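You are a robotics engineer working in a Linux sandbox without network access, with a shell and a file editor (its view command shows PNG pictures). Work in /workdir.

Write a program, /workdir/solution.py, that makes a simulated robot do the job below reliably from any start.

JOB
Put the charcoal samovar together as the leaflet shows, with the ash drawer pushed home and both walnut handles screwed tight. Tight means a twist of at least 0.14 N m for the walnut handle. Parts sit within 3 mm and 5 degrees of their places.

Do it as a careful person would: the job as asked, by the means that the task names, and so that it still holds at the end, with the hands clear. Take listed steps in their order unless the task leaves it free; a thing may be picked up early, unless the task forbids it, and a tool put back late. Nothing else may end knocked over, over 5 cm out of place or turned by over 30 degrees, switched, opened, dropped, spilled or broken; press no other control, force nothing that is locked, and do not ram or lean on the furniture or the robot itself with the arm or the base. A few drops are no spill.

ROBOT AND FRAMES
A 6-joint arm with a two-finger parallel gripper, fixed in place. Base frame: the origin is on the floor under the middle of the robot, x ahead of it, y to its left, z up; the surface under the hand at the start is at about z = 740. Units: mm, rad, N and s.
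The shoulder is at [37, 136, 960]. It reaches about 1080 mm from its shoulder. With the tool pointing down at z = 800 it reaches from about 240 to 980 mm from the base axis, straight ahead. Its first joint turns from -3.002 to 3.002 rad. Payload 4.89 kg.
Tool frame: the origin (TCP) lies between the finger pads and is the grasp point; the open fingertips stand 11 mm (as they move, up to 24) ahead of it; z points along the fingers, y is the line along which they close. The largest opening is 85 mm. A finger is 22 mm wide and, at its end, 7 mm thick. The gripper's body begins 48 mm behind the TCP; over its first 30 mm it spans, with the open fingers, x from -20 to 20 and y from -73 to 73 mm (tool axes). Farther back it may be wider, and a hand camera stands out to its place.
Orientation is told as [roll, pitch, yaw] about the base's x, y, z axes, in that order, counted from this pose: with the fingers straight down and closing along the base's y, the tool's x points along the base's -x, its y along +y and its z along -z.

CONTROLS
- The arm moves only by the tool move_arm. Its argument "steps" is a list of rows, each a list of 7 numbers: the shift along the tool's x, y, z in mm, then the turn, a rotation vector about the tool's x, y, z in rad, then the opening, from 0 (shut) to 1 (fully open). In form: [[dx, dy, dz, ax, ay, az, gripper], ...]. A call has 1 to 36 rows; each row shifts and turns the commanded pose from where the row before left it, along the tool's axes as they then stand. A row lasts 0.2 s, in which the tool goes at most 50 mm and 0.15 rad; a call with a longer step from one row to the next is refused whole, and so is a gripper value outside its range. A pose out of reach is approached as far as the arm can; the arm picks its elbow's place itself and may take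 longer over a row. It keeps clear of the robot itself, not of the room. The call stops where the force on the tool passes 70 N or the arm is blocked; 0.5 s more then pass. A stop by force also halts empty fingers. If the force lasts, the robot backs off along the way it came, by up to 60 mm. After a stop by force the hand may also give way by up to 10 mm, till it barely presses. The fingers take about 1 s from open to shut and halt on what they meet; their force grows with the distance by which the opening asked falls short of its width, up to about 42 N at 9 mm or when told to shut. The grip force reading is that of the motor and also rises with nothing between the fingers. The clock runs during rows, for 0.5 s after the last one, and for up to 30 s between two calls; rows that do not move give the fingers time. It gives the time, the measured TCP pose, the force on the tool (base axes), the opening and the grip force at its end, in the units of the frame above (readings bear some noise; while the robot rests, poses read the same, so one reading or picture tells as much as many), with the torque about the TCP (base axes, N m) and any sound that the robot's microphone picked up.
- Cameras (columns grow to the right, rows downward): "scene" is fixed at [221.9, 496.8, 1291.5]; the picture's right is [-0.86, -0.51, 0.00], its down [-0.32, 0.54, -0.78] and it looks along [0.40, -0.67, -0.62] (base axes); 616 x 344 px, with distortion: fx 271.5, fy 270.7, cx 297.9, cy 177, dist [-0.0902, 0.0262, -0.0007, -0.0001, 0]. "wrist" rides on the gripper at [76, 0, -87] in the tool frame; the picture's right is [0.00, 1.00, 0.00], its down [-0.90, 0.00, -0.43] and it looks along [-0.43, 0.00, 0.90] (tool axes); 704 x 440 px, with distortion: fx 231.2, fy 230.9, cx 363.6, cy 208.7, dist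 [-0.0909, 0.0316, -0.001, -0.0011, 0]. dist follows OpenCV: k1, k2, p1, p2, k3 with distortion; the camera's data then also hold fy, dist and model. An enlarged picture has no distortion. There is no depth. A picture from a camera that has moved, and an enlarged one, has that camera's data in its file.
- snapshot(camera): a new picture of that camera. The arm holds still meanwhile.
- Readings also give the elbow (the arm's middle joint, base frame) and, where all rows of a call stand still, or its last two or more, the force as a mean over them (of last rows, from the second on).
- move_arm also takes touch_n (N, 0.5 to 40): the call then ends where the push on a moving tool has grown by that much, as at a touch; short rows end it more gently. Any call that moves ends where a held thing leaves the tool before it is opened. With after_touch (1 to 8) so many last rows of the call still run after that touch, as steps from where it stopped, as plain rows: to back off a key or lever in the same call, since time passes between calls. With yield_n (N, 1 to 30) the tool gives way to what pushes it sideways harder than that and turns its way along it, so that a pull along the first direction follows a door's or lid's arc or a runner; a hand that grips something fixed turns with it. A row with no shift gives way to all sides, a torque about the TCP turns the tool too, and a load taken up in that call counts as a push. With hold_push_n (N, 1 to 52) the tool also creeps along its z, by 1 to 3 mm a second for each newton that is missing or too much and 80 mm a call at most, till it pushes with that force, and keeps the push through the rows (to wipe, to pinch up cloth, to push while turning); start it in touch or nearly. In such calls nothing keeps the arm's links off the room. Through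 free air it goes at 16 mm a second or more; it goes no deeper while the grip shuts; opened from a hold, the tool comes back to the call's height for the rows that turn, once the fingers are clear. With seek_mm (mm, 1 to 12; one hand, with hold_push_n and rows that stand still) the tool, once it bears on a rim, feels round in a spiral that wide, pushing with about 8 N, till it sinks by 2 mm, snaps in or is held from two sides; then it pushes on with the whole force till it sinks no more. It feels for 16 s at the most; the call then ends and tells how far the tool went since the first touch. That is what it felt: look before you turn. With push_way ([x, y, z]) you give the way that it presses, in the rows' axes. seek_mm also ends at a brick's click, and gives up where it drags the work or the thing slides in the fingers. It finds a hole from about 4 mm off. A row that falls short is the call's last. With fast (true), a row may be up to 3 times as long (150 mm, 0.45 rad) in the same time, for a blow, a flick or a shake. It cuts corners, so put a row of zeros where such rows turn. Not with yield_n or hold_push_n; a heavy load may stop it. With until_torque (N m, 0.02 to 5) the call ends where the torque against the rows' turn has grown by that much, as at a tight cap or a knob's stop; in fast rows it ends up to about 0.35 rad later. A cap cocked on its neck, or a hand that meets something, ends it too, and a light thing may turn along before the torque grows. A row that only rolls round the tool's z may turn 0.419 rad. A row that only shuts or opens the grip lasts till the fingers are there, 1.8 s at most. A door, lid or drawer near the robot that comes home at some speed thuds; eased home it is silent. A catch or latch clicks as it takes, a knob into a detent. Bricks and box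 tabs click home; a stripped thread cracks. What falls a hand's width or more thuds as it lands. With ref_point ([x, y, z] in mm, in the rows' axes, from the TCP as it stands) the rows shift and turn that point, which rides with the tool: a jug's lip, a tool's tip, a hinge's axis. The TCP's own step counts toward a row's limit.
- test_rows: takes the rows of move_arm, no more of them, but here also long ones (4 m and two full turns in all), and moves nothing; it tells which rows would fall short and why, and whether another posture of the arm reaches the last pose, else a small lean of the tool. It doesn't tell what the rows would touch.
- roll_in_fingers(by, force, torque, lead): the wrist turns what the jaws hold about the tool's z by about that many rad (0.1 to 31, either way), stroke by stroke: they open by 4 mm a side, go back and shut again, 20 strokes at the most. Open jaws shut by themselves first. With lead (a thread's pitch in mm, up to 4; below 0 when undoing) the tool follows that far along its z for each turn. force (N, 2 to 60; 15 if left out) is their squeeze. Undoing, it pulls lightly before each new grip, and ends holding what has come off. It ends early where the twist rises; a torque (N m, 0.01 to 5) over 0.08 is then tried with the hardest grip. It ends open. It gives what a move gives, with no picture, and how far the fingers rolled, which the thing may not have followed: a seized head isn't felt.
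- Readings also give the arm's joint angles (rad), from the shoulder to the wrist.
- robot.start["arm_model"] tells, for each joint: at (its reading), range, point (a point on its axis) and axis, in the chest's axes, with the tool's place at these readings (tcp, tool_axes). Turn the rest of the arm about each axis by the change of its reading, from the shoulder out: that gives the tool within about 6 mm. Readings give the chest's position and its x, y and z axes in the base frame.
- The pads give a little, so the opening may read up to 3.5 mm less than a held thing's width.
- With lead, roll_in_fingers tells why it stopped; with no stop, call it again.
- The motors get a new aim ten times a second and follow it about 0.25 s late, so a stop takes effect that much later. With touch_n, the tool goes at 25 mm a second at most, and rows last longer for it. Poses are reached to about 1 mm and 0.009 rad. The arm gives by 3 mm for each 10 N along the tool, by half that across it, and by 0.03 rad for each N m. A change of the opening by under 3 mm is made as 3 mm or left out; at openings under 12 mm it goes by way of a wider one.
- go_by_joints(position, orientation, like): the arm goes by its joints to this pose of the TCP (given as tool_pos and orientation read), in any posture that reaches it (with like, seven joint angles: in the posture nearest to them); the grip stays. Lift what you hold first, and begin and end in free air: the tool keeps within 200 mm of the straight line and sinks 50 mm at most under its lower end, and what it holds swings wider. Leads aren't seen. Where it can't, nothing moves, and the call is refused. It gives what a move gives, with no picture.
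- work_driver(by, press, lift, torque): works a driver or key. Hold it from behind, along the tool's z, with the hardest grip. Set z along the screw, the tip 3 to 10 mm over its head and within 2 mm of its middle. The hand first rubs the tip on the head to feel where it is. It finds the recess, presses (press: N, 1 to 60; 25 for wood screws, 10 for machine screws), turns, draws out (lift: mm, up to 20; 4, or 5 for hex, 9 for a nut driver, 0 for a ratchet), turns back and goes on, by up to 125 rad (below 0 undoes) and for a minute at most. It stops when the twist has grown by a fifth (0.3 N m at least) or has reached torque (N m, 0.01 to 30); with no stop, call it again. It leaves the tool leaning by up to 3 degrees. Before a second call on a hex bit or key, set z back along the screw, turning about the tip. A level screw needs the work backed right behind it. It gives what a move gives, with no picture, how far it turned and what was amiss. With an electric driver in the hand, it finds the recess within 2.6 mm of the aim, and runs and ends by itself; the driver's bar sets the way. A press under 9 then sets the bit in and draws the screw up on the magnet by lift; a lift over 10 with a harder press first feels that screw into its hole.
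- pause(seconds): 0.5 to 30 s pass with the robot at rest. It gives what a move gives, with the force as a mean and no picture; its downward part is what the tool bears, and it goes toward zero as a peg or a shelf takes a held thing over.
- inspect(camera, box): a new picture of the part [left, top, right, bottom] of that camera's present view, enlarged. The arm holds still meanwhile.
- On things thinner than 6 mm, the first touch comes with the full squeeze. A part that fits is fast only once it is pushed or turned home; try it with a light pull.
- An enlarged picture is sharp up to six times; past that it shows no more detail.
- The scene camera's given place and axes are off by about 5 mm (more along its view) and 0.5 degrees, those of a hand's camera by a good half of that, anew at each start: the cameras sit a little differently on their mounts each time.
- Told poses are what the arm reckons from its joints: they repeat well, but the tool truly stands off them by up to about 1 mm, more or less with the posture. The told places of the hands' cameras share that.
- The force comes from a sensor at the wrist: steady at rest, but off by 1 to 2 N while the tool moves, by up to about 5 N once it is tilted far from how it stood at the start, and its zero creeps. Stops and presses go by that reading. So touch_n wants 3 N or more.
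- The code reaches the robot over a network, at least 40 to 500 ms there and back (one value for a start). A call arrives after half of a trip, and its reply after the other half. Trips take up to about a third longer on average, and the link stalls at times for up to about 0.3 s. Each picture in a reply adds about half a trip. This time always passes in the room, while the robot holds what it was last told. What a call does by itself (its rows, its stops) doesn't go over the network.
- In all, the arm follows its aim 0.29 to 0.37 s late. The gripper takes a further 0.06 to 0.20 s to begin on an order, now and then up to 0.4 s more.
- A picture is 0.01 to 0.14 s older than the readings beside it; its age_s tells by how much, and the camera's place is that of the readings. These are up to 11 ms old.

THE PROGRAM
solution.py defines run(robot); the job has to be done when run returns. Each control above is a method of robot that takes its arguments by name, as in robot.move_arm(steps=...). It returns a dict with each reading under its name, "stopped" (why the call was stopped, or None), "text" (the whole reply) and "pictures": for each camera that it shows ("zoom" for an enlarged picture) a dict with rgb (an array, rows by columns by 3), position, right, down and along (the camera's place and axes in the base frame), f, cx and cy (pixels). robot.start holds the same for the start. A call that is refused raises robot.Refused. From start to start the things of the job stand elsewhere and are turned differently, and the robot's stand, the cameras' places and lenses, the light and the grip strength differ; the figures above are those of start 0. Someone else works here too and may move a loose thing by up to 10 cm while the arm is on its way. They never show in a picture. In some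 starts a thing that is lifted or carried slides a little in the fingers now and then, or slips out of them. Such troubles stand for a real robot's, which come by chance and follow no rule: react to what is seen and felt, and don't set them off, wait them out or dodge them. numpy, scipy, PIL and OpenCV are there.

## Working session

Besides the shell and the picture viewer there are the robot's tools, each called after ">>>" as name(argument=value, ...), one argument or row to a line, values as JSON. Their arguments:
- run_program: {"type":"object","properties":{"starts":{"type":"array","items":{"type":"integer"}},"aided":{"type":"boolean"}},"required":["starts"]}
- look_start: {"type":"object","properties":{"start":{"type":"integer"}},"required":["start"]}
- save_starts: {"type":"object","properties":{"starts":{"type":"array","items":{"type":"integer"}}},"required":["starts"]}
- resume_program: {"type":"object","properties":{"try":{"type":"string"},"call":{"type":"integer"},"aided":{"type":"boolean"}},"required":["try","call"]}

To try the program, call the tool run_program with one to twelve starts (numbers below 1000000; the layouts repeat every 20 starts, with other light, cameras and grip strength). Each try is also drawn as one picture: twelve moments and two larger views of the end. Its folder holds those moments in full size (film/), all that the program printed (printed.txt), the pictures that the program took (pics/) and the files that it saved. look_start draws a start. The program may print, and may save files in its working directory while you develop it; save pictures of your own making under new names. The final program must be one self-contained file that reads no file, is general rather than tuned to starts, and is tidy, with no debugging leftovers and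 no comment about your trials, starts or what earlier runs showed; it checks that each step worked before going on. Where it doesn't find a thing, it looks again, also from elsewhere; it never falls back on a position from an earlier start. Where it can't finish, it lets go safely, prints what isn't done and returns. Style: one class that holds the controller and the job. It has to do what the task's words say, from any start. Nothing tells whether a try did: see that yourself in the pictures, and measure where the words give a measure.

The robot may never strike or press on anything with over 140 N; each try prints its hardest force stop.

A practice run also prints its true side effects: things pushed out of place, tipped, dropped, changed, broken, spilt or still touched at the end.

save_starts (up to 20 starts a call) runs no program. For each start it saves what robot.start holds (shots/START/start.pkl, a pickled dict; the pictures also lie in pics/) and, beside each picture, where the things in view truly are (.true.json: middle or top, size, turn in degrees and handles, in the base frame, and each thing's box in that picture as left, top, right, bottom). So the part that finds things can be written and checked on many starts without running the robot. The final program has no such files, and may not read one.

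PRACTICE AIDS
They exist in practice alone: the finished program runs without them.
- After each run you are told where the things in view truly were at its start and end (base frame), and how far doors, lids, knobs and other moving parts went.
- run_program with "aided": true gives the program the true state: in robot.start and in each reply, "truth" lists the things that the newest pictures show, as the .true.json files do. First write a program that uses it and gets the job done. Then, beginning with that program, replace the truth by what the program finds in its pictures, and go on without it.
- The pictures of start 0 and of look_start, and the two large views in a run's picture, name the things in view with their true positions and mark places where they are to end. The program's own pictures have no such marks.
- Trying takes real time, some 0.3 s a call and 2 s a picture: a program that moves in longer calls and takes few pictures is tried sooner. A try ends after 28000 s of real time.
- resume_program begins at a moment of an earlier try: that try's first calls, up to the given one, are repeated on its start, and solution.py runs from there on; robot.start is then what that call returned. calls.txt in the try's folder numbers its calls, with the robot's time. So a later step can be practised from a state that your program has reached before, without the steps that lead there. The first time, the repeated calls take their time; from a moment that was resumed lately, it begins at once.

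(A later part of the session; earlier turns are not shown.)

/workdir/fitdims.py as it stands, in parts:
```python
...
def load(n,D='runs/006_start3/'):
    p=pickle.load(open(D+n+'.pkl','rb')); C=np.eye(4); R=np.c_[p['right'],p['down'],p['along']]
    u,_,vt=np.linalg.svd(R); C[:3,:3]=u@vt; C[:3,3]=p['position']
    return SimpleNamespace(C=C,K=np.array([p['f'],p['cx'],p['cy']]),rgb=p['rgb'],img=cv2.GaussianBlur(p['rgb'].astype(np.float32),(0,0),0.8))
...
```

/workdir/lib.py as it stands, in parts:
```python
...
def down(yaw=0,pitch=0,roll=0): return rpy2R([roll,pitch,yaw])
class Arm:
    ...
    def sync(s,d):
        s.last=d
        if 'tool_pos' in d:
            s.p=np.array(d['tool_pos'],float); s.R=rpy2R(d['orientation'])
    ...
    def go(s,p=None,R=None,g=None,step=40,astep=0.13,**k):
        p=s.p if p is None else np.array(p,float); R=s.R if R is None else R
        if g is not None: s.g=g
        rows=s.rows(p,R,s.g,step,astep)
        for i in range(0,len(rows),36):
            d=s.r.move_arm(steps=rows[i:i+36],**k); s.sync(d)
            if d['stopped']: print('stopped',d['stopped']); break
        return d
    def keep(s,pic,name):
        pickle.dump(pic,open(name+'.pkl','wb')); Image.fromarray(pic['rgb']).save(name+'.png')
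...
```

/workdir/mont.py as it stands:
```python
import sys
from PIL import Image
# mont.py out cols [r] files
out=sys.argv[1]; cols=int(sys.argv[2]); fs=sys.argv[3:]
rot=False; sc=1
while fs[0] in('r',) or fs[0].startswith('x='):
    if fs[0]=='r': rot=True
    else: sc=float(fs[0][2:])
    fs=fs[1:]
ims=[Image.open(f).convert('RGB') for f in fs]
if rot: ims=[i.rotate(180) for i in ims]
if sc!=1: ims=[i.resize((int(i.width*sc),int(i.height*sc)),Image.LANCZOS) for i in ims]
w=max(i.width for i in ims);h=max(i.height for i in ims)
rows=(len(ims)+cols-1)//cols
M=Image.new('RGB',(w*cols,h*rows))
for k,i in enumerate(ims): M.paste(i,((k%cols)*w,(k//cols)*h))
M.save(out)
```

```bash
cd /workdir; cat lib.py; cat mech.py; cat tab.txt | head -80
```

```text
import numpy as np, cv2, time, pickle
from scipy.spatial.transform import Rotation as Rot
from PIL import Image
R0=np.diag([-1.,1,-1])
def rpy2R(o): return Rot.from_euler('xyz',o).as_matrix()@R0
def R2rpy(R): return Rot.from_matrix(R@R0.T).as_euler('xyz')
def down(yaw=0,pitch=0,roll=0): return rpy2R([roll,pitch,yaw])
class Arm:
    def __init__(s,robot):
        s.r=robot; s.last=robot.start; s.g=1.0; s.sync(robot.start); s.n=0
        s.g=min(1,robot.start['finger_gap']/85)
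    def sync(s,d):
        s.last=d
        if 'tool_pos' in d:
            s.p=np.array(d['tool_pos'],float); s.R=rpy2R(d['orientation'])
    def rows(s,p,R,g,step=40,astep=0.13,p0=None,Rs=None):
        p0=s.p if p0 is None else p0; Rs=s.R if Rs is None else Rs
        rv=Rot.from_matrix(Rs.T@R).as_rotvec()
        n=int(max(1,np.ceil(np.linalg.norm(p-p0)/step),np.ceil(np.linalg.norm(rv)/astep)))
        out=[];Rc=Rs
        for i in range(n):
            out.append([*(Rc.T@(p-p0)/n),*(rv/n),g]); Rc=Rc@Rot.from_rotvec(rv/n).as_matrix()
        return [[float(x) for x in r] for r in out]
    def go(s,p=None,R=None,g=None,step=40,astep=0.13,**k):
        p=s.p if p is None else np.array(p,float); R=s.R if R is None else R
        if g is not None: s.g=g
        rows=s.rows(p,R,s.g,step,astep)
        for i in range(0,len(rows),36):
            d=s.r.move_arm(steps=rows[i:i+36],**k); s.sync(d)
            if d['stopped']: print('stopped',d['stopped']); break
        return d
    def keep(s,pic,name):
        pickle.dump(pic,open(name+'.pkl','wb')); Image.fromarray(pic['rgb']).save(name+'.png')
    def snap(s,name,cam='wrist'):
        d=s.r.snapshot(camera=cam); p=d['pictures'][cam]; s.keep(p,name); return p
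    def zoom(s,name,box,cam='wrist'):
        d=s.r.inspect(camera=cam,box=[int(b) for b in box]); p=d['pictures']['zoom']; s.keep(p,name); return p
def project(pic,P):
    P=np.atleast_2d(np.array(P,float))-pic['position']
    x=P@pic['right']/(P@pic['along']); y=P@pic['down']/(P@pic['along'])
    if pic.get('dist') is not None:
        k1,k2,p1,p2,k3=pic['dist']; r2=x*x+y*y; f=1+k1*r2+k2*r2**2+k3*r2**3
        x,y=x*f+2*p1*x*y+p2*(r2+2*x*x), y*f+p1*(r2+2*y*y)+2*p2*x*y
    return np.stack([pic['f']*x+pic['cx'],pic.get('fy',pic['f'])*y+pic['cy']],-1)
def look(a,name,target,dist,az,el,size,high=1040):
    "camera at dist from target; az = heading of view, el = downward angle"
    al=np.array([np.cos(az)*np.cos(el),np.sin(az)*np.cos(el),-np.sin(el)])
    R=down(az,-(np.pi/2-el-0.445))
    cam=np.array(target)-dist*al
    p=cam-R@np.array([76,0,-87])
    if a.p[2]<high-5: a.go([a.p[0],a.p[1],high])
    a.go([p[0],p[1],max(p[2],high)],R)
    if p[2]<high: a.go(p,R)
    print(name,p.round(),a.p.round(),a.last['joint angles'])
    w=231*size/dist/2
    return a.zoom(name,[363-w*1.6,208-w,363+w*1.6,208+w])
import sys; sys.path.insert(0,'/workdir')
from lib import *
def tip(gap): return 11+(np.sqrt(57.1**2-(gap/2-4.9)**2)-43)*13/14
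class M(Arm):
    def show(s,t,d=None):
        d=d or s.last
        print(t,d['clock'],d['tool_pos'],d['orientation'],d['contact_force'],d['wrist_torque'],d['finger_gap'],d['finger_force'],(d['stopped'] or '')[:40],d.get('heard',''))
    def mv(s,p=None,R=None,g=None,step=40,**k):
        p=s.p if p is None else np.array(p,float); R=s.R if R is None else R
        if g is not None: s.g=g
        rows=s.rows(p,R,s.g,step)
        if not k: rows+=[[0]*6+[s.g]]
        for i in range(0,len(rows),36):
            d=s.r.move_arm(steps=rows[i:i+36],**k); s.last=d
            if d['stopped'] and not k: s.show('STOP '+d['stopped'],d)
            if d['stopped']: break
        if d['stopped'] or 'hold_push_n' in k or 'yield_n' in k or np.linalg.norm(p-d['tool_pos'])>1.5: s.sync(d)
        else: s.p,s.R=p,R
        return d
    def grip(s,g):
        s.g=g; s.last=s.r.move_arm(steps=[[0]*6+[g]]*3)
    def pic(s,n,box=(190,130,538,348)):
        d=s.r.inspect(camera='wrist',box=list(box)); p=d['pictures']['zoom']; p['tool']=(s.last['tool_pos'],s.last['orientation'],s.last['finger_gap']); p['truth']=d.get('truth'); s.keep(p,n)
    def travel(s,p,R,h):
        if s.p[2]<h: s.mv([*s.p[:2],h])
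        s.mv([*p[:2],max(h,p[2])],R); s.mv(p)
    def pick(s,n,P,R,w,ahead,h=960):
        p=np.array(P,float)-R[:,2]*ahead
        s.g=min(1,(w+22)/85)
        s.travel(p+[0,0,60],R,h); s.pic(n+'_pre')
        s.mv(p,step=5,touch_n=6); s.show(n+' down'); s.grip(0); s.show(n+' grip')
        s.mv(p+[0,0,50],step=15); s.show(n+' lift'); s.pic(n+'_hand')
def run(robot):
    a=M(robot); t=time.time()
    B=np.array([.8,.4,0]); A=np.array([792.5,-120,740])+B
    a.pic('fing',(230,200,500,369))
    # drawer
    R=down(np.pi/2,-.44); a.pick('drawer',np.array([520,-408-49,744+12])+B,R,15,tip(15)-6)
    R=down(np.pi/4,-.44); u=np.array([1,1,0])/2**.5
    home=A-u*(38+3+49)+[0,0,22]-R[:,2]*(tip(15)-6)
    a.travel(home-u*105+[0,0,1.5],R,900); a.mv(home-u*68+[0,0,1.5],step=10); a.pic('drawer_at'); a.show('at')
    a.mv(home-u*10+[0,0,1.5],step=5,touch_n=8); a.show('in')
    d=a.mv(home+u*5+[0,0,1.],step=2,touch_n=15); a.show('home'); print(home,d['text'][-200:])
    a.grip(.45); a.mv(a.p-R[:,2]*40); a.pic('drawer_done')
    # bowl
    R=down(0,-.6); ah=tip(56)-6; a.pick('bowl',np.array([521,270,744+20])+B,R,56,ah,h=930)
    home=A+[-126,0,30]-R[:,2]*ah
    a.travel(home+[-50,0,10],R,900); a.pic('bowl_at'); a.mv(home+[0,0,10],step=5,touch_n=6); a.show('over'); a.pic('bowl_over')
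    a.mv(home-[0,0,3],step=2,touch_n=5); a.show('set'); print(home); a.grip(.85); a.mv(a.p+[-50,0,15]); a.pic('bowl_done')
    # key
    R=down(0,-.2); ah=tip(32)-8; a.pick('key',np.array([600,-495,744+40])+B,R,32,ah,h=930)
    home=A+[-96,0,97+18]-R[:,2]*ah
    a.travel(home+[0,0,35],R,940); a.pic('key_at'); a.mv(home-[0,0,4],step=2,touch_n=5); a.show('set'); print(home); a.grip(.6); a.mv(a.p+[-20,0,50]); a.pic('key_done')
    # handle
    R=down(0); ah=tip(27)-12; a.pick('hup',np.array([600,-330,744+34])+B,R,27,ah,h=950)
    home=A+[0,-108,118+34]-R[:,2]*ah
    a.travel(home+[0,0,20],R,950); a.pic('hup_at'); a.mv(home,step=1.5,touch_n=4); a.show('set'); print(home)
    for k in range(4):
        d=robot.roll_in_fingers(by=31,force=15,torque=.2,lead=1.0); a.sync(d); a.show('roll',d); print(d['text'][-130:])
        if 'twist' in str(d['stopped']) or 'noth' in str(d['stopped']): break
    a.grip(.6); a.mv(a.p+[0,0,50]); a.pic('hup_done')
    def top(n,P,w,zg,deep,goal,h,over,yaw=0):
        R=down(yaw); ah=tip(w)-deep; a.pick(n,np.array([*P,744+zg])+B,R,w,ah,h=h)
        R=down(0); home=A+[0,0,goal+zg+ah]
        a.travel(home+[0,0,over],R,home[2]+over+(75 if n=='pipe' else 0)); a.pic(n+'_at'); a.mv(home-[0,0,15],step=3,touch_n=5); a.show(n+' set'); print(home)
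        a.mv(a.p-[0,0,3],step=1,touch_n=12); a.show(n+' set2')
        a.grip(min(1,(w+20)/85)); a.mv(a.p+[0,0,50]); a.pic(n+'_done')
    top('pipe',[680,-485],36,125,12,64,970,40)
    top('lid',[648,226],52,34,9,144.2,980,70)
    top('crown',[684,-397],60,27,8,186,1000,25)
    top('pot',[526,132],51,62,6,206,1030,25,-.05)
    top('cap',[656,92],16,24,5,268,1080,20)
    print(time.time()-t)
-- 0 [485.4, 206.6, 1123.5] [0.0, -0.002, 0.002] [ 221.9  496.8 1291.5] [0.2, 0.1, 960.1] [60.0, 0.0, 0.0]
    ash drawer [418.0, -296.0, 756.0] [124.0, 33.0, 24.0] -95.0 0 [744.0, 768.0]
    drip bowl [405.0, 360.0, 758.0] [56.0, 53.0, 28.0] -91.0 0 [744.0, 772.0]
    fire pipe [571.0, -385.0, 811.0] [36.0, 36.0, 135.0] -95.0 0 [744.0, 879.0]
    tank lid [534.0, 321.0, 765.0] [138.0, 135.0, 42.0] -91.0 0 [744.0, 786.0]
    pierced crown [582.0, -235.0, 761.0] [61.0, 61.0, 34.0] -95.0 0 [744.0, 778.0]
    enamel teapot [417.0, 222.0, 778.0] [131.0, 82.0, 68.0] -91.0 0 [744.0, 812.0]
    enamel teapot lid [548.0, 188.0, 759.0] [52.0, 52.0, 30.0] -91.0 0 [744.0, 774.0]
    tap key [490.0, -388.0, 772.0] [32.0, 18.0, 55.0] -95.0 0 [744.0, 799.0]
    walnut handle [504.0, -224.0, 766.0] [27.0, 27.0, 44.0] 85.0 0 [744.0, 788.0]
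    walnut handle [468.0, -275.0, 757.0] [27.0, 27.0, 44.0] -83.0 90 [744.0, 771.0]
    slate samovar tray [489.0, 274.0, 747.0] [260.0, 250.0, 14.0] -91.0 0 [740.0, 754.0]
    charcoal samovar [651.0, -20.0, 815.0] [240.0, 225.0, 150.0] -90.0 0 [740.0, 890.0]
-- 1 [477.3, 196.1, 1067.8] [0.0, 0.0, 0.0] [ 221.7  498.3 1291.9] [-0.0, 0.0, 960.0] [60.0, 0.0, 0.0]
    ash drawer [370.0, -259.0, 756.0] [124.0, 33.0, 24.0] -90.0 0 [744.0, 768.0]
    drip bowl [360.0, 399.0, 758.0] [56.0, 53.0, 28.0] -90.0 0 [744.0, 772.0]
    fire pipe [530.0, -335.0, 811.0] [36.0, 36.0, 135.0] -90.0 0 [744.0, 879.0]
    tank lid [489.0, 362.0, 765.0] [138.0, 135.0, 42.0] -90.0 0 [744.0, 786.0]
    pierced crown [528.0, -185.0, 761.0] [61.0, 61.0, 34.0] -90.0 0 [744.0, 778.0]
    enamel teapot [372.0, 262.0, 778.0] [131.0, 82.0, 68.0] -90.0 0 [744.0, 812.0]
    enamel teapot lid [504.0, 229.0, 759.0] [52.0, 52.0, 30.0] -90.0 0 [744.0, 774.0]
    tap key [450.0, -345.0, 772.0] [32.0, 18.0, 55.0] -90.0 0 [744.0, 799.0]
    walnut handle [450.0, -180.0, 766.0] [27.0, 27.0, 44.0] 90.0 0 [744.0, 788.0]
    walnut handle [419.0, -250.0, 757.0] [27.0, 27.0, 44.0] -168.0 90 [744.0, 771.0]
    slate samovar tray [444.0, 314.0, 747.0] [260.0, 250.0, 14.0] -90.0 0 [740.0, 754.0]
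    charcoal samovar [601.0, 30.0, 815.0] [240.0, 225.0, 150.0] -90.0 0 [740.0, 890.0]
-- 2 [470.6, -220.5, 1074.9] [0.0, 0.002, 0.002] [  52.   647.6 1452.7] [0.2, 0.1, 959.9] [60.0, 0.0, 0.0]
    ash drawer [570.0, -359.0, 756.0] [124.0, 33.0, 24.0] -90.0 0 [744.0, 768.0]
    drip bowl [565.0, 305.0, 758.0] [56.0, 53.0, 28.0] -90.0 0 [744.0, 772.0]
    fire pipe [730.0, -435.0, 811.0] [36.0, 36.0, 135.0] -90.0 0 [744.0, 879.0]
    tank lid [694.0, 268.0, 765.0] [138.0, 135.0, 42.0] -90.0 0 [744.0, 786.0]
    pierced crown [728.0, -285.0, 761.0] [61.0, 61.0, 34.0] -90.0 0 [744.0, 778.0]
    enamel teapot [578.0, 168.0, 778.0] [131.0, 82.0, 68.0] -90.0 0 [744.0, 812.0]
    enamel teapot lid [710.0, 135.0, 759.0] [52.0, 52.0, 30.0] -90.0 0 [744.0, 774.0]
    tap key [650.0, -445.0, 772.0] [32.0, 18.0, 55.0] -90.0 0 [744.0, 799.0]
    walnut handle [650.0, -280.0, 766.0] [27.0, 27.0, 44.0] 90.0 0 [744.0, 788.0]
    walnut handle [618.0, -385.0, 757.0] [27.0, 27.0, 44.0] 94.0 90 [744.0, 771.0]
    slate fittings tray [650.0, -360.0, 752.0] [260.0, 250.0, 24.0] -90.0 0 [740.0, 764.0]
-- 3 [581.6, -8.5, 1074.8] [0.0, 0.0, 0.002] [ 402.6 -648.7 1293.1] [0.1, 0.0, 960.0] [60.0, 0.0, 0.0]
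    ash drawer [520.0, -409.0, 756.0] [124.0, 33.0, 24.0] -90.0 0 [744.0, 768.0]
    drip bowl [521.0, 270.0, 758.0] [56.0, 53.0, 28.0] -93.0 0 [744.0, 772.0]
    fire pipe [680.0, -485.0, 811.0] [36.0, 36.0, 135.0] -90.0 0 [744.0, 879.0]
    tank lid [648.0, 226.0, 765.0] [138.0, 135.0, 42.0] -93.0 0 [744.0, 786.0]
    pierced crown [684.0, -397.0, 761.0] [61.0, 61.0, 34.0] -178.0 0 [744.0, 778.0]
    enamel teapot [526.0, 132.0, 778.0] [131.0, 82.0, 68.0] -93.0 0 [744.0, 812.0]
    enamel teapot lid [656.0, 92.0, 759.0] [52.0, 52.0, 30.0] -93.0 0 [744.0, 774.0]
    tap key [600.0, -495.0, 772.0] [32.0, 18.0, 55.0] -90.0 0 [744.0, 799.0]
    walnut handle [600.0, -330.0, 766.0] [27.0, 27.0, 44.0] 90.0 0 [744.0, 788.0]
    walnut handle [568.0, -385.0, 757.0] [27.0, 27.0, 44.0] -77.0 90 [744.0, 771.0]
    charcoal samovar [751.0, -120.0, 815.0] [240.0, 225.0, 150.0] -90.0 0 [740.0, 890.0]
    slate samovar tray [601.0, 181.0, 747.0] [260.0, 250.0, 14.0] -93.0 0 [740.0, 754.0]
-- 4 [384.5, -314.6, 1031.7] [0.0, 0.002, 0.002] [ 400.8  497.8 1451.8] [0.2, -0.0, 959.9] [60.0, 0.0, 0.0]
    ash drawer [570.0, -409.0, 756.0] [124.0, 33.0, 24.0] -90.0 0 [744.0, 768.0]
    drip bowl [564.0, 259.0, 758.0] [56.0, 53.0, 28.0] -87.0 0 [744.0, 772.0]
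    fire pipe [730.0, -485.0, 811.0] [36.0, 36.0, 135.0] -90.0 0 [744.0, 879.0]
    tank lid [695.0, 229.0, 765.0] [138.0, 135.0, 42.0] -87.0 0 [744.0, 786.0]
    pierced crown [728.0, -335.0, 761.0] [61.0, 61.0, 34.0] -90.0 0 [744.0, 778.0]
    enamel teapot [585.0, 123.0, 778.0] [131.0, 82.0, 68.0] -87.0 0 [744.0, 812.0]
    enamel teapot lid [718.0, 97.0, 759.0] [52.0, 52.0, 30.0] -87.0 0 [744.0, 774.0]
    tap key [650.0, -495.0, 772.0] [32.0, 18.0, 55.0] -90.0 0 [744.0, 799.0]
    walnut handle [650.0, -330.0, 766.0] [27.0, 27.0, 44.0] 90.0 0 [744.0, 788.0]
    walnut handle [705.0, -434.0, 757.0] [27.0, 27.0, 44.0] 24.0 90 [744.0, 771.0]
    slate fittings tray [650.0, -410.0, 752.0] [260.0, 250.0, 24.0] -90.0 0 [740.0, 764.0]
-- 5 [577.2, 99.6, 1065.3] [0.0, 0.0, 0.0] [ 222.3  648.7 1452.7] [0.2, 0.1, 960.0] [60.0, 0.0, 0.0]
    ash drawer [420.0, -359.0, 756.0] [124.0, 33.0, 24.0] -90.0 0 [744.0, 768.0]
    drip bowl [397.0, 296.0, 758.0] [56.0, 53.0, 28.0] -83.0 0 [744.0, 772.0]
    fire pipe [580.0, -435.0, 811.0] [36.0, 36.0, 135.0] -90.0 0 [744.0, 879.0]
    tank lid [530.0, 274.0, 765.0] [138.0, 135.0, 42.0] -83.0 0 [744.0, 786.0]
    pierced crown [581.0, -343.0, 761.0] [61.0, 61.0, 34.0] -144.0 0 [744.0, 778.0]
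    enamel teapot [426.0, 161.0, 778.0] [131.0, 82.0, 68.0] -83.0 0 [744.0, 812.0]
    enamel teapot lid [561.0, 144.0, 759.0] [52.0, 52.0, 30.0] -83.0 0 [744.0, 774.0]
    tap key [500.0, -445.0, 772.0] [32.0, 18.0, 55.0] -90.0 0 [744.0, 799.0]
    walnut handle [500.0, -280.0, 766.0] [27.0, 27.0, 44.0] 90.0 0 [744.0, 788.0]
    walnut handle [491.0, -351.0, 757.0] [27.0, 27.0, 44.0] -69.0 90 [744.0, 771.0]
    charcoal samovar [651.0, -70.0, 815.0] [240.0, 225.0, 150.0] -90.0 0 [740.0, 890.0]
    slate samovar tray [492.0, 221.0, 747.0] [260.0, 250.0, 14.0] -83.0 0 [740.0, 754.0]
-- 6 [639.8, -87.8, 1070.7] [0.0, 0.0, 0.0] [ 220.4  647.7 1451.8] [-0.1, 0.0, 959.9] [60.0, 0.0, 0.0]
    ash drawer [407.0, -353.0, 756.0] [124.0, 33.0, 24.0] -92.0 0 [744.0, 768.0]
    drip bowl [411.0, 299.0, 758.0] [56.0, 53.0, 28.0] -89.0 0 [744.0, 772.0]
    fire pipe [565.0, -433.0, 811.0] [36.0, 36.0, 135.0] -92.0 0 [744.0, 879.0]
```

View /workdir/start0/pics/000_scene.png

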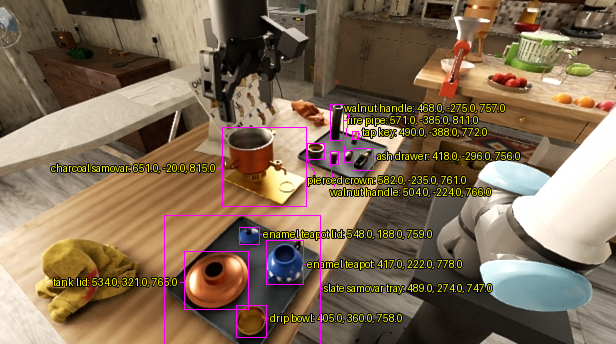

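View /workdir/start0/pics/000_wrist.png

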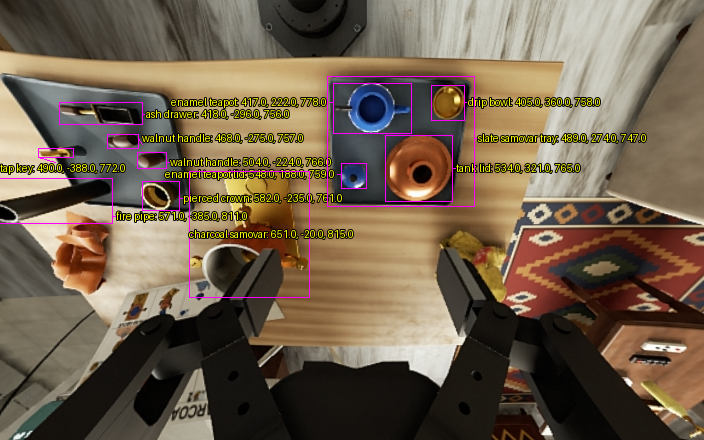

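```bash
cd /workdir; ls runs/ runs/010_start3 runs/006_start3; cat runs/010_start3/printed.txt; cat shots/0/pics/*wrist*.true.json | head -80; python -c "
import pickle
d=pickle.load(open('shots/0/start.pkl','rb'))
print(d.keys()); print(d['arm_model']); print(d['text'])"
```

```text
runs/:
002_start1
003_start3
004_start3
005_start3
006_start3
007_start3
008_start3
009_start3
010_start3

runs/006_start3:
S0.pkl
S0.png
S1.pkl
S1.png
S10.pkl
S10.png
S11.pkl
S11.png
S12.pkl
S12.png
S13.pkl
S13.png
S2.pkl
S2.png
S3.pkl
S3.png
S4.pkl
S4.png
S5.pkl
S5.png
S6.pkl
S6.png
S7.pkl
S7.png
S8.pkl
S8.png
S9.pkl
S9.png
bowl0.pkl
bowl0.png
bowl1.pkl
bowl1.png
calls.txt
cap0.pkl
cap0.png
cap1.pkl
cap1.png
crown0.pkl
crown0.png
crown1.pkl
crown1.png
drawer0.pkl
drawer0.png
drawer1.pkl
drawer1.png
film
film.png
hly0.pkl
hly0.png
hly1.pkl
hly1.png
hup0.pkl
hup0.png
hup1.pkl
hup1.png
key0.pkl
key0.png
key1.pkl
key1.png
lid0.pkl
lid0.png
lid1.pkl
lid1.png
pics
pipe0.pkl
pipe0.png
pipe1.pkl
pipe1.png
pot0.pkl
pot0.png
pot1.pkl
pot1.png
printed.txt
solution.py

runs/010_start3:
bowl_at.pkl
bowl_at.png
bowl_done.pkl
bowl_done.png
bowl_hand.pkl
bowl_hand.png
bowl_over.pkl
bowl_over.png
bowl_pre.pkl
bowl_pre.png
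calls.txt
cap_at.pkl
cap_at.png
cap_done.pkl
cap_done.png
cap_hand.pkl
cap_hand.png
cap_pre.pkl
cap_pre.png
crown_at.pkl
crown_at.png
crown_done.pkl
crown_done.png
crown_hand.pkl
crown_hand.png
crown_pre.pkl
crown_pre.png
drawer_at.pkl
drawer_at.png
drawer_done.pkl
drawer_done.png
drawer_hand.pkl
drawer_hand.png
drawer_pre.pkl
drawer_pre.png
film
film.png
fing.pkl
fing.png
hup_at.pkl
hup_at.png
hup_done.pkl
hup_done.png
hup_hand.pkl
hup_hand.png
hup_pre.pkl
hup_pre.png
key_at.pkl
key_at.png
key_done.pkl
key_done.png
key_hand.pkl
key_hand.png
key_pre.pkl
key_pre.png
lid_at.pkl
lid_at.png
lid_done.pkl
lid_done.png
lid_hand.pkl
lid_hand.png
lid_pre.pkl
lid_pre.png
pics
pipe_at.pkl
pipe_at.png
pipe_done.pkl
pipe_done.png
pipe_hand.pkl
pipe_hand.png
pipe_pre.pkl
pipe_pre.png
pot_at.pkl
pot_at.png
pot_done.pkl
pot_done.png
pot_hand.pkl
pot_hand.png
pot_pre.pkl
pot_pre.png
printed.txt
solution.py
drawer down 9.4 [519.7, -464.7, 772.4] [0.0, -0.442, 1.569] [0.5, -1.1, 0.7] [0.09, 0.07, 0.05] 37.2 0.1  
drawer grip 11.4 [519.8, -464.7, 772.3] [0.0, -0.442, 1.569] [0.7, -1.0, 0.6] [0.11, 0.09, 0.06] 16.0 26.8  
drawer lift 13.2 [519.6, -464.4, 822.0] [0.0, -0.442, 1.569] [0.6, -0.8, -0.8] [0.1, 0.08, 0.04] 16.0 27.1  
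at 21.1 [675.6, -237.4, 780.3] [-0.002, -0.445, 0.785] [-0.7, -1.3, 4.2] [0.12, 0.01, 0.07] 16.0 26.6  
in 24.7 [716.9, -196.4, 780.7] [-0.002, -0.441, 0.785] [-1.2, -0.6, 4.6] [-0.08, 0.05, 0.01] 16.0 26.9  
home 27.1 [724.3, -188.9, 780.6] [-0.002, -0.436, 0.786] [-12.1, -10.1, 5.5] [-0.01, -0.03, 0.05] 16.0 27.3  
[ 724.2276618  -188.6723382   778.31978601] ow: [285.8, -154.0, 1286.0]
joints allow a turn about the tool's z of: [4.363, -1.571]
chest position: [-0.2, -0.2, 960.0]
chest axes: [[1.0, 0.0, 0.0004], [0.0, 1.0, 0.0002], [-0.0004, -0.0002, 1.0]]
bowl down 41.8 [513.9, 270.8, 776.1] [0.0, -0.602, -0.004] [-1.3, 0.0, 2.3] [-0.02, 0.06, 0.02] 78.0 0.0  
bowl grip 43.8 [513.8, 270.7, 776.2] [0.0, -0.602, -0.004] [-1.5, -0.2, 2.2] [0.0, 0.02, 0.04] 55.5 26.0  
bowl lift 45.6 [513.8, 270.8, 826.0] [0.0, -0.602, -0.004] [-0.6, -0.1, 0.4] [-0.01, 0.04, 0.01] 55.5 26.9  
over 55.5 [659.2, -119.3, 791.0] [0.003, -0.6, -0.001] [-1.3, -0.5, 1.6] [0.01, 0.04, 0.05] 55.5 26.4  
set 57.9 [659.4, -119.7, 784.4] [0.002, -0.602, -0.002] [-0.2, 0.2, 2.3] [-0.04, 0.03, 0.04] 55.5 26.4 stopped in row 7: the force on the tool  
[ 659.64328603 -119.6         781.19178778]
key down 71.3 [599.1, -494.5, 798.3] [0.0, -0.197, 0.004] [0.2, 0.3, 1.7] [-0.06, 0.08, 0.01] 54.5 0.0  
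key grip 73.3 [599.1, -494.5, 798.3] [0.0, -0.199, 0.004] [-0.1, 0.2, 2.2] [-0.06, 0.05, 0.0] 32.0 26.5  
key lift 75.2 [599.1, -494.3, 848.2] [0.0, -0.197, 0.004] [0.1, 0.4, 0.5] [-0.07, 0.04, -0.03] 32.0 26.9  
set 86.8 [694.8, -119.5, 869.4] [-0.002, -0.204, 0.004] [-0.5, -0.4, 1.2] [0.03, -0.11, 0.01] 32.0 26.5 stopped in row 20: the force on the tool 
[ 694.303793   -119.6         869.78075315]
hup down 99.1 [599.8, -329.0, 789.2] [0.0, 0.007, -0.002] [0.0, -0.7, 0.2] [0.09, 0.0, -0.01] 50.8 0.0  
hup grip 101.1 [599.7, -329.1, 789.2] [0.0, 0.007, -0.002] [0.1, -0.7, 0.9] [0.08, 0.03, 0.0] 26.8 26.7  
hup lift 102.9 [600.0, -329.0, 839.2] [0.007, 0.009, -0.002] [-0.5, -0.8, -0.4] [0.11, -0.07, -0.02] 26.8 26.8  
set 111.6 [792.7, -227.7, 909.6] [0.004, 0.007, -0.002] [-0.1, -0.4, 0.6] [-0.02, -0.02, -0.01] 26.8 26.3 stopped in row 11: the force on the tool 
[ 793.3        -227.6         903.48803143]
roll 178.4 [793.3, -227.9, 907.3] [-0.005, 0.004, -3.129] [-0.3, -0.3, 0.5] [0.04, -0.05, 0.01] 40.8 0.1  
chest position: [0.1, 0.0, 960.0]
chest axes: [[1.0, 0.0, 0.0], [0.0, 1.0, 0.0], [0.0, 0.0, 1.0]]
fingers rolled: 18.85
strokes: 7
roll 242.7 [792.8, -227.5, 906.4] [0.01, 0.011, -3.122] [-0.2, -0.7, 0.4] [0.08, -0.04, 0.0] 40.8 0.0  
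hest position: [0.1, 0.0, 960.0]
chest axes: [[1.0, 0.0, 0.0], [0.0, 1.0, 0.0], [0.0, 0.0, 1.0]]
fingers rolled: 15.708
strokes: 6
roll 277.3 [793.2, -227.7, 906.1] [-0.004, -0.007, -0.11] [-0.3, 0.5, 0.9] [-0.09, -0.04, -0.01] 40.5 0.1 the twist at the wrist rose to the torqu 
], [0.0, 1.0, 0.0], [0.0, 0.0, 1.0]]
fingers rolled: 3.159
strokes: 4
stopped: the twist at the wrist rose to the torque asked for
pipe down 289.4 [680.8, -484.8, 879.5] [0.002, 0.002, 0.002] [-0.8, -1.2, 0.1] [0.15, -0.12, 0.02] 58.5 0.1  
pipe grip 291.4 [680.8, -484.8, 879.5] [0.0, 0.002, 0.002] [-0.2, -1.0, 0.2] [0.13, -0.03, 0.02] 36.0 26.4  
pipe lift 293.2 [680.5, -484.8, 929.8] [0.0, 0.0, 0.002] [-0.1, -0.9, -2.0] [0.12, -0.03, -0.01] 36.0 26.4  
pipe set 304.4 [792.9, -119.7, 937.5] [0.0, 0.0, 0.002] [-0.5, -0.3, 0.6] [0.01, -0.1, 0.01] 36.0 26.6 stopped in row 18: the force on the tool 
[ 793.3        -119.6         939.67861839]
pipe set2 305.8 [792.9, -119.7, 937.5] [0.0, 0.0, 0.002] [-1.8, 0.3, 6.5] [0.0, -0.07, 0.01] 36.0 26.4  
lid down 318.7 [648.9, 226.2, 789.7] [0.0, 0.0, 0.002] [0.1, -0.9, 1.3] [0.11, 0.0, 0.01] 74.5 0.1  
lid grip 320.7 [648.8, 226.2, 789.7] [0.0, 0.0, 0.002] [0.4, -1.8, 1.1] [0.16, 0.02, 0.01] 52.0 26.4  
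lid lift 322.5 [649.0, 226.2, 839.6] [0.0, 0.0, 0.002] [-0.6, -0.3, -2.0] [0.03, -0.11, 0.0] 52.0 26.5  
lid set 335.3 [793.9, -119.7, 932.2] [0.002, -0.003, 0.002] [2.4, 0.9, -0.9] [0.04, -0.13, 0.02] 51.5 26.7 stopped in row 26: the force on the tool 
[ 793.3        -119.6         929.53999702]
lid set2 336.7 [793.5, -119.8, 930.3] [0.0, -0.002, 0.002] [0.4, 0.2, 1.8] [0.33, -0.26, -0.02] 51.5 26.2  
crown down 349.6 [684.6, -397.3, 781.2] [0.002, -0.002, 0.002] [-0.1, -0.2, 1.3] [0.01, -0.02, 0.0] 82.5 0.0  
crown grip 351.6 [684.5, -397.2, 781.4] [0.0, -0.002, 0.002] [-0.4, -0.2, 0.7] [-0.01, -0.06, 0.01] 60.8 26.8  
crown lift 353.5 [684.5, -397.1, 831.1] [0.002, -0.002, 0.002] [-0.3, 0.3, -1.8] [-0.06, -0.05, 0.0] 60.8 26.5  
crown set 362.8 [793.1, -120.0, 963.3] [0.0, 0.003, 0.002] [-0.3, 0.1, 0.2] [0.0, -0.12, 0.01] 60.8 26.3 stopped in row 12: the force on the tool 
[ 793.3        -119.6         963.69546641]
crown set2 364.2 [793.1, -120.0, 963.3] [0.0, 0.003, 0.002] [-1.2, -0.2, 6.5] [0.13, -0.07, 0.02] 60.8 26.3  
pot down 377.9 [526.9, 132.6, 820.5] [-0.003, 0.0, -0.056] [-0.5, -0.4, 0.0] [0.03, -0.08, 0.03] 73.2 0.1  
pot grip 379.9 [526.9, 132.7, 820.5] [-0.003, -0.002, -0.056] [-0.9, -0.5, 0.2] [0.03, -0.13, 0.03] 52.5 26.9  
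STOP stopped in row 5: the held thing left the tool; the commanded pose is now the measured one 381.7 [526.3, 132.8, 870.4] [-0.003, -0.002, -0.056] [-0.6, -0.1, -0.2] [-0.01, -0.1, 0.0] 40.0 1.5 stopped in row 5: the held thing left th 
pot lift 381.7 [526.3, 132.8, 870.4] [-0.003, -0.002, -0.056] [-0.6, -0.1, -0.2] [-0.01, -0.1, 0.0] 40.0 1.5 stopped in row 5: the held thing left th 
pot set 392.3 [794.0, -119.3, 1006.6] [0.0, 0.0, -0.005] [0.0, -0.1, -0.2] [-0.01, 0.0, 0.02] 0.0 19.3  
[ 793.3        -119.6        1022.52210746]
pot set2 393.7 [793.9, -119.1, 1003.6] [0.0, 0.0, -0.005] [-1.0, -0.6, 0.7] [0.05, -0.15, 0.02] 0.0 19.7  
cap down 407.4 [657.1, 92.3, 786.3] [0.0, 0.0, 0.002] [-0.7, -0.6, -0.1] [0.08, -0.11, 0.0] 37.5 0.1  
cap grip 409.6 [657.1, 92.3, 786.2] [0.0, 0.0, 0.002] [-0.8, -0.5, 0.5] [0.07, -0.11, 0.0] 15.5 26.8  
cap lift 411.4 [657.0, 92.5, 836.6] [0.0, 0.002, 0.002] [-0.9, 0.4, -1.0] [-0.07, -0.14, 0.0] 15.5 26.2  
cap set 421.3 [793.7, -119.6, 1035.9] [0.0, 0.0, 0.002] [-0.6, -0.4, -0.4] [0.04, -0.09, 0.01] 15.2 27.1  
[ 793.3        -119.6        1051.01465962]
cap set2 422.7 [793.8, -119.4, 1032.8] [0.0, 0.0, 0.002] [-1.1, 0.1, 0.1] [-0.03, -0.16, 0.01] 15.2 26.9  
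675.9563331604004
{"time_s": 0.0, "things": [{"name": "ash drawer", "centre": [418.0, -296.0, 756.0], "size": [124.0, 33.0, 24.0], "yaw": -95.0, "tilt": 0, "foot_top_z": [744.0, 768.0], "box": [59, 102, 142, 124]}, {"name": "drip bowl", "centre": [405.0, 360.0, 758.0], "size": [56.0, 53.0, 28.0], "yaw": -91.0, "tilt": 0, "foot_top_z": [744.0, 772.0], "box": [431, 85, 464, 120]}, {"name": "fire pipe", "centre": [571.0, -385.0, 811.0], "size": [36.0, 36.0, 135.0], "yaw": -95.0, "tilt": 0, "foot_top_z": [744.0, 879.0], "box": [-17, 178, 112, 223]}, {"name": "tank lid", "centre": [534.0, 321.0, 765.0], "size": [138.0, 135.0, 42.0], "yaw": -91.0, "tilt": 0, "foot_top_z": [744.0, 786.0], "box": [385, 135, 452, 201]}, {"name": "pierced crown", "centre": [582.0, -235.0, 761.0], "size": [61.0, 61.0, 34.0], "yaw": -95.0, "tilt": 0, "foot_top_z": [744.0, 778.0], "box": [142, 181, 179, 210]}, {"name": "enamel teapot", "centre": [417.0, 222.0, 778.0], "size": [131.0, 82.0, 68.0], "yaw": -91.0, "tilt": 0, "foot_top_z": [744.0, 812.0], "box": [333, 83, 411, 133]}, {"name": "enamel teapot lid", "centre": [548.0, 188.0, 759.0], "size": [52.0, 52.0, 30.0], "yaw": -91.0, "tilt": 0, "foot_top_z": [744.0, 774.0], "box": [341, 163, 366, 188]}, {"name": "tap key", "centre": [490.0, -388.0, 772.0], "size": [32.0, 18.0, 55.0], "yaw": -95.0, "tilt": 0, "foot_top_z": [744.0, 799.0], "box": [38, 148, 73, 157]}, {"name": "walnut handle", "centre": [504.0, -224.0, 766.0], "size": [27.0, 27.0, 44.0], "yaw": 85.0, "tilt": 0, "foot_top_z": [744.0, 788.0], "box": [137, 152, 166, 168]}, {"name": "walnut handle", "centre": [468.0, -275.0, 757.0], "size": [27.0, 27.0, 44.0], "yaw": -83.0, "tilt": 90, "foot_top_z": [744.0, 771.0], "box": [107, 134, 138, 148]}, {"name": "slate samovar tray", "centre": [489.0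, 274.0, 747.0], "size": [260.0, 250.0, 14.0], "yaw": -91.0, "tilt": 0, "foot_top_z": [740.0, 754.0], "box": [327, 76, 474, 206]}, {"name": "charcoal samovar", "centre": [651.0, -20.0, 815.0], "size": [240.0, 225.0, 150.0], "yaw": -90.0, "tilt": 0, "foot_top_z": [740.0, 890.0], "box": [189, 171, 309, 297]}]}dict_keys(['stopped', 'text', 'clock', 'tool_pos', 'orientation', 'contact_force', 'wrist_torque', 'finger_gap', 'finger_force', 'joint angles', 'elbow', 'chest position', 'chest axes', 'pictures', 'arm_model'])
{'at': [0.16528, -0.09058, 0.0, 1.70693, 1.61827, 1.57132, 0.16441], 'range': [[-2.96706, 2.96706], [-1.65806, 1.95477], [0.0, 0.0], [0.03491, 2.86234], [-1.15192, 4.76475], [-2.96706, 2.96706], [-3.05433, 3.05433]], 'point': [[60.0, 0.0, 0.0], [37.3, 136.1, 0.0], [37.3, 136.1, 0.0], [20.9, 0.6, 423.3], [407.2, 65.0, 405.4], [386.3, 190.3, 405.4], [485.1, 206.7, 305.6]], 'axis': [[0.0, 0.0, 1.0], [-0.1646, 0.9864, 0.0], [0.0, 0.0, 0.0], [-0.1646, 0.9864, 0.0], [0.1646, -0.9864, 0.0], [-0.9864, -0.1646, -0.0019], [0.0019, -0.0002, -1.0]], 'slides': [False, False, False, False, False, False, False], 'tcp': [485.4, 206.7, 163.6], 'tool_axes': [[-1.0, -0.001, -0.0019], [-0.001, 1.0, -0.0002], [0.0019, -0.0002, -1.0]]}
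clock: 0.0
tool_pos: [485.4, 206.6, 1123.5]
orientation: [0.0, -0.002, 0.002]
contact_force: [0.0, 0.0, 0.0]
wrist_torque: [0.0, 0.0, 0.0]
finger_gap: 85.3
finger_force: 0.1
joint angles: [0.166, -0.091, 0.0, 1.707, 1.618, 1.571, 0.164]
elbow: [21.2, 0.9, 1382.9]
chest position: [0.2, 0.1, 960.1]
chest axes: [[1.0, 0.0, 0.0], [0.0, 1.0, 0.0], [0.0, 0.0, 1.0]]
```

```bash
cd /workdir; cat > survey.py <<'EOF'
import sys; sys.path.insert(0,'/workdir')
from lib import *
def run(robot):
    a=Arm(robot); t0=time.time(); truth={}
    def note(d):
        for t in (d.get('truth') or {}).get('things',[]) if isinstance(d.get('truth'),dict) else (d.get('truth') or []):
            truth[t['name']]=t
    def look(name,target,dist,width,yaw=0,lean=0,asp=.625):
        R=down(yaw,lean); d=R@np.array([-np.sin(.175),0,np.cos(.175)])
        p=np.array(target,float)-dist*d-R@np.array([76.6,0,-86.3])
        if a.p[2]<1040 : a.go([a.p[0],a.p[1],1040])
        a.go([p[0],p[1],max(p[2],1040)],R)
        if p[2]<1040: a.go(p,R)
        a.sync(robot.move_arm(steps=[[0]*6+[1]]))
        w=231*width/2/dist
        r=robot.inspect(camera='wrist',box=[int(363-w),int(145-w*asp),int(363+w),int(145+w*asp)])
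        pic=r['pictures']['zoom']; pic['tool']=(a.last['tool_pos'],a.last['orientation'],a.last['finger_gap']); pic['truth']=r.get('truth'); pic['joints']=a.last['joint angles']; note(r)
        a.keep(pic,name); print(name,p.round(),a.p.round(),pic['rgb'].shape,round(time.time()-t0),a.last['clock'])
    look('O0',[600,270,740],480,900); look('O1',[600,-270,740],480,900)
    print(truth.keys())
    for n,k in (('T1','slate fittings tray'),('T0','slate samovar tray')):
        if k in truth: look(n,truth[k]['centre'],350,540)
    S=np.array(truth['charcoal samovar']['centre'])
    look('C0',S,270,420,-1.2,-.3); look('C1',S,300,420,0,-.55); look('C2',S,270,420,1.2,-.3); look('C3',S,340,420,0,.0)
    look('L',[S[0]+300,S[1],880],420,420,0,-.9,asp=.9)
    print(t0,time.time())
EOF
cp survey.py solution.py
```

```text
(no output)
```

>>> run_program(
  starts=[20,22,25,32],
  aided=true,
)

```text
start 20: the program ran to its end; ended at 60 s after 37 calls; force stops 0; side effects: none; picture: runs/011_start20/film.png
truly, at the start (base frame, mm): ash drawer middle [418.0, -296.0, 756.0], turned -95.0 degrees; drip bowl middle [405.0, 360.0, 758.0], turned -91.0 degrees; fire pipe middle [571.0, -385.0, 811.0], turned -95.0 degrees; tank lid middle [534.0, 321.0, 765.0], turned -91.0 degrees; pierced crown middle [582.0, -235.0, 761.0], turned -95.0 degrees; enamel teapot middle [417.0, 222.0, 778.0], turned -91.0 degrees; enamel teapot lid middle [548.0, 188.0, 759.0], turned -91.0 degrees; tap key middle [490.0, -388.0, 772.0], turned -95.0 degrees; walnut handle middle [504.0, -224.0, 766.0], turned 85.0 degrees; walnut handle middle [468.0, -275.0, 757.0], turned -83.0 degrees; slate fittings tray middle [498.0, -303.0, 752.0], turned -95.0 degrees
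truly, at the end (base frame, mm): ash drawer middle [418.0, -296.0, 756.0], turned -95.0 degrees; drip bowl middle [405.0, 360.0, 758.0], turned -91.0 degrees; fire pipe middle [571.0, -385.0, 811.0], turned -95.0 degrees; tank lid middle [534.0, 321.0, 765.0], turned -91.0 degrees; pierced crown middle [582.0, -235.0, 761.0], turned -95.0 degrees; enamel teapot middle [417.0, 222.0, 778.0], turned -91.0 degrees; enamel teapot lid middle [548.0, 188.0, 759.0], turned -91.0 degrees; tap key middle [490.0, -388.0, 772.0], turned -95.0 degrees; walnut handle middle [504.0, -224.0, 766.0], turned 85.0 degrees; walnut handle middle [468.0, -275.0, 757.0], turned -83.0 degrees; charcoal samovar middle [651.0, -20.0, 815.0], turned -90.0 degrees; samovar leaflet middle [942.0, -253.0, 873.0], turned -77.0 degrees
O0 [ 593.  270. 1126.] [ 594.  270. 1127.] (442, 704, 3) 8 5.7
O1 [ 593. -270. 1126.] [ 594. -270. 1124.] (442, 704, 3) 15 11.5
dict_keys(['ash drawer', 'drip bowl', 'fire pipe', 'tank lid', 'pierced crown', 'enamel teapot', 'enamel teapot lid', 'tap key', 'walnut handle', 'slate samovar tray', 'slate fittings tray', 'charcoal samovar'])
T1 [ 514. -303. 1010.] [ 514. -303. 1010.] (442, 704, 3) 22 16.6
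T0 [ 505.  274. 1005.] [ 504.  274. 1006.] (442, 704, 3) 31 25.1
C0 [642.   3. 995.] [641.   3. 996.] (442, 704, 3) 39 32.7
C1 [ 562.  -20. 1006.] [ 562.  -20. 1006.] (442, 704, 3) 49 40.3
C2 [642. -43. 995.] [641. -44. 996.] (442, 704, 3) 59 48.1
C3 [ 668.  -20. 1064.] [ 669.  -20. 1064.] (442, 704, 3) 67 54.6
L [ 697.  -20. 1086.] [ 697.  -20. 1086.] (442, 704, 3) 74 58.9
1798182198.3203912 1798182272.758539

start 22: the program ran to its end; ended at 55 s after 37 calls; force stops 0; side effects: none; picture: runs/011_start22/film.png
truly, at the start (base frame, mm): ash drawer middle [570.0, -359.0, 756.0], turned -90.0 degrees; drip bowl middle [565.0, 305.0, 758.0], turned -90.0 degrees; fire pipe middle [730.0, -435.0, 811.0], turned -90.0 degrees; tank lid middle [694.0, 268.0, 765.0], turned -90.0 degrees; pierced crown middle [728.0, -285.0, 761.0], turned -90.0 degrees; enamel teapot middle [578.0, 168.0, 778.0], turned -90.0 degrees; enamel teapot lid middle [710.0, 135.0, 759.0], turned -90.0 degrees; tap key middle [650.0, -445.0, 772.0], turned -90.0 degrees; walnut handle middle [650.0, -280.0, 766.0], turned 90.0 degrees; walnut handle middle [618.0, -385.0, 757.0], turned 94.0 degrees; slate samovar tray middle [650.0, 220.0, 747.0], turned -90.0 degrees; charcoal samovar middle [801.0, -70.0, 815.0], turned -90.0 degrees
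truly, at the end (base frame, mm): ash drawer middle [570.0, -359.0, 756.0], turned -90.0 degrees; drip bowl middle [565.0, 305.0, 758.0], turned -90.0 degrees; fire pipe middle [730.0, -435.0, 811.0], turned -90.0 degrees; tank lid middle [694.0, 268.0, 765.0], turned -90.0 degrees; pierced crown middle [728.0, -285.0, 761.0], turned -90.0 degrees; enamel teapot middle [578.0, 168.0, 778.0], turned -90.0 degrees; enamel teapot lid middle [710.0, 135.0, 759.0], turned -90.0 degrees; tap key middle [650.0, -445.0, 772.0], turned -90.0 degrees; walnut handle middle [650.0, -280.0, 766.0], turned 90.0 degrees; walnut handle middle [618.0, -385.0, 757.0], turned 94.0 degrees; charcoal samovar middle [801.0, -70.0, 815.0], turned -90.0 degrees
O0 [ 593.  270. 1126.] [ 593.  270. 1126.] (442, 704, 3) 5 3.2
O1 [ 593. -270. 1126.] [ 592. -270. 1126.] (442, 704, 3) 12 8.8
dict_keys(['ash drawer', 'drip bowl', 'fire pipe', 'tank lid', 'pierced crown', 'enamel teapot', 'enamel teapot lid', 'tap key', 'walnut handle', 'slate samovar tray', 'slate fittings tray'])
T1 [ 666. -360. 1010.] [ 666. -360. 1011.] (442, 704, 3) 18 13.5
T0 [ 666.  220. 1005.] [ 666.  220. 1005.] (442, 704, 3) 26 21.6
C0 [792. -47. 995.] [792. -46. 996.] (442, 704, 3) 35 29.0
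C1 [ 712.  -70. 1006.] [ 713.  -70. 1006.] (442, 704, 3) 44 36.2
C2 [792. -93. 995.] [792. -94. 995.] (442, 704, 3) 52 43.7
C3 [ 818.  -70. 1064.] [ 818.  -70. 1063.] (442, 704, 3) 60 49.8
L [ 847.  -70. 1086.] [ 847.  -70. 1086.] (442, 704, 3) 66 54.0
1798182197.8406866 1798182263.9861565

start 25: the program ran to its end; ended at 49 s after 37 calls; force stops 0; side effects: none; picture: runs/011_start25/film.png
truly, at the start (base frame, mm): ash drawer middle [420.0, -359.0, 756.0], turned -90.0 degrees; drip bowl middle [397.0, 296.0, 758.0], turned -83.0 degrees; fire pipe middle [580.0, -435.0, 811.0], turned -90.0 degrees; tank lid middle [530.0, 274.0, 765.0], turned -83.0 degrees; pierced crown middle [581.0, -343.0, 761.0], turned -144.0 degrees; enamel teapot middle [426.0, 161.0, 778.0], turned -83.0 degrees; enamel teapot lid middle [561.0, 144.0, 759.0], turned -83.0 degrees; tap key middle [500.0, -445.0, 772.0], turned -90.0 degrees; walnut handle middle [500.0, -280.0, 766.0], turned 90.0 degrees; walnut handle middle [491.0, -351.0, 757.0], turned -69.0 degrees; charcoal samovar middle [651.0, -70.0, 815.0], turned -90.0 degrees; slate fittings tray middle [500.0, -360.0, 752.0], turned -90.0 degrees
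truly, at the end (base frame, mm): ash drawer middle [420.0, -359.0, 756.0], turned -90.0 degrees; drip bowl middle [397.0, 296.0, 758.0], turned -83.0 degrees; fire pipe middle [580.0, -435.0, 811.0], turned -90.0 degrees; tank lid middle [530.0, 274.0, 765.0], turned -83.0 degrees; pierced crown middle [581.0, -343.0, 761.0], turned -144.0 degrees; enamel teapot middle [426.0, 161.0, 778.0], turned -83.0 degrees; enamel teapot lid middle [561.0, 144.0, 759.0], turned -83.0 degrees; walnut handle middle [500.0, -280.0, 766.0], turned 90.0 degrees; walnut handle middle [491.0, -351.0, 757.0], turned -69.0 degrees; charcoal samovar middle [651.0, -70.0, 815.0], turned -90.0 degrees
O0 [ 593.  270. 1126.] [ 593.  270. 1126.] (442, 704, 3) 8 5.5
O1 [ 593. -270. 1126.] [ 592. -271. 1126.] (442, 704, 3) 15 10.6
dict_keys(['ash drawer', 'drip bowl', 'fire pipe', 'tank lid', 'pierced crown', 'enamel teapot', 'enamel teapot lid', 'tap key', 'walnut handle', 'slate samovar tray', 'yellow t-shirt', 'charcoal samovar', 'slate fittings tray'])
T1 [ 516. -360. 1010.] [ 516. -360. 1011.] (442, 704, 3) 20 14.5
T0 [ 508.  221. 1005.] [ 508.  220. 1006.] (442, 704, 3) 29 21.6
C0 [642. -47. 995.] [642. -47. 995.] (442, 704, 3) 37 27.7
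C1 [ 562.  -70. 1006.] [ 562.  -70. 1006.] (442, 704, 3) 46 33.8
C2 [642. -93. 995.] [642. -94. 995.] (442, 704, 3) 54 39.9
C3 [ 668.  -70. 1064.] [ 669.  -70. 1063.] (442, 704, 3) 61 45.1
L [ 697.  -70. 1086.] [ 697.  -70. 1087.] (442, 704, 3) 67 48.6
1798182197.8578222 1798182264.83699

start 32: the program ran to its end; ended at 49 s after 37 calls; force stops 0; side effects: none; picture: runs/011_start32/film.png
truly, at the start (base frame, mm): ash drawer middle [410.0, -402.0, 756.0], turned -91.0 degrees; drip bowl middle [393.0, 250.0, 758.0], turned -85.0 degrees; fire pipe middle [568.0, -481.0, 811.0], turned -91.0 degrees; tank lid middle [525.0, 224.0, 765.0], turned -85.0 degrees; pierced crown middle [570.0, -331.0, 761.0], turned -91.0 degrees; enamel teapot middle [417.0, 114.0, 778.0], turned -85.0 degrees; enamel teapot lid middle [551.0, 92.0, 759.0], turned -85.0 degrees; tap key middle [488.0, -489.0, 772.0], turned -91.0 degrees; walnut handle middle [492.0, -324.0, 766.0], turned 89.0 degrees; walnut handle middle [490.0, -399.0, 766.0], turned 89.0 degrees; slate fittings tray middle [490.0, -404.0, 752.0], turned -91.0 degrees
truly, at the end (base frame, mm): ash drawer middle [410.0, -402.0, 756.0], turned -91.0 degrees; drip bowl middle [393.0, 250.0, 758.0], turned -85.0 degrees; fire pipe middle [568.0, -481.0, 811.0], turned -91.0 degrees; tank lid middle [525.0, 224.0, 765.0], turned -85.0 degrees; pierced crown middle [570.0, -331.0, 761.0], turned -91.0 degrees; enamel teapot middle [417.0, 114.0, 778.0], turned -85.0 degrees; enamel teapot lid middle [551.0, 92.0, 759.0], turned -85.0 degrees; walnut handle middle [492.0, -324.0, 766.0], turned 89.0 degrees; walnut handle middle [490.0, -399.0, 766.0], turned 89.0 degrees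; charcoal samovar middle [651.0, -120.0, 815.0], turned -90.0 degrees; samovar leaflet middle [982.0, -351.0, 873.0], turned -89.0 degrees
O0 [ 593.  270. 1126.] [ 593.  270. 1126.] (442, 704, 3) 8 5.9
O1 [ 593. -270. 1126.] [ 593. -271. 1126.] (442, 704, 3) 14 10.8
dict_keys(['ash drawer', 'drip bowl', 'fire pipe', 'tank lid', 'pierced crown', 'enamel teapot', 'enamel teapot lid', 'tap key', 'walnut handle', 'slate samovar tray', 'yellow t-shirt', 'charcoal samovar', 'slate fittings tray'])
T1 [ 506. -404. 1010.] [ 506. -404. 1011.] (442, 704, 3) 20 14.8
T0 [ 501.  172. 1005.] [ 501.  172. 1006.] (442, 704, 3) 29 21.8
C0 [642. -97. 995.] [642. -97. 996.] (442, 704, 3) 36 28.2
C1 [ 562. -120. 1006.] [ 562. -120. 1006.] (442, 704, 3) 45 34.3
C2 [ 642. -143.  995.] [ 642. -144.  996.] (442, 704, 3) 53 40.5
C3 [ 668. -120. 1064.] [ 669. -121. 1063.] (442, 704, 3) 61 45.7
L [ 697. -120. 1086.] [ 697. -119. 1086.] (442, 704, 3) 67 49.1
1798182197.854594 1798182264.850338
```

```bash
cd /workdir; python mont.py m.png 2 r runs/011_start20/{O0,O1,T0,T1,C0,C1}.png; python mont.py m2.png 2 r runs/011_start{20,22,25,32}/L.png
```

```text
(no output)
```

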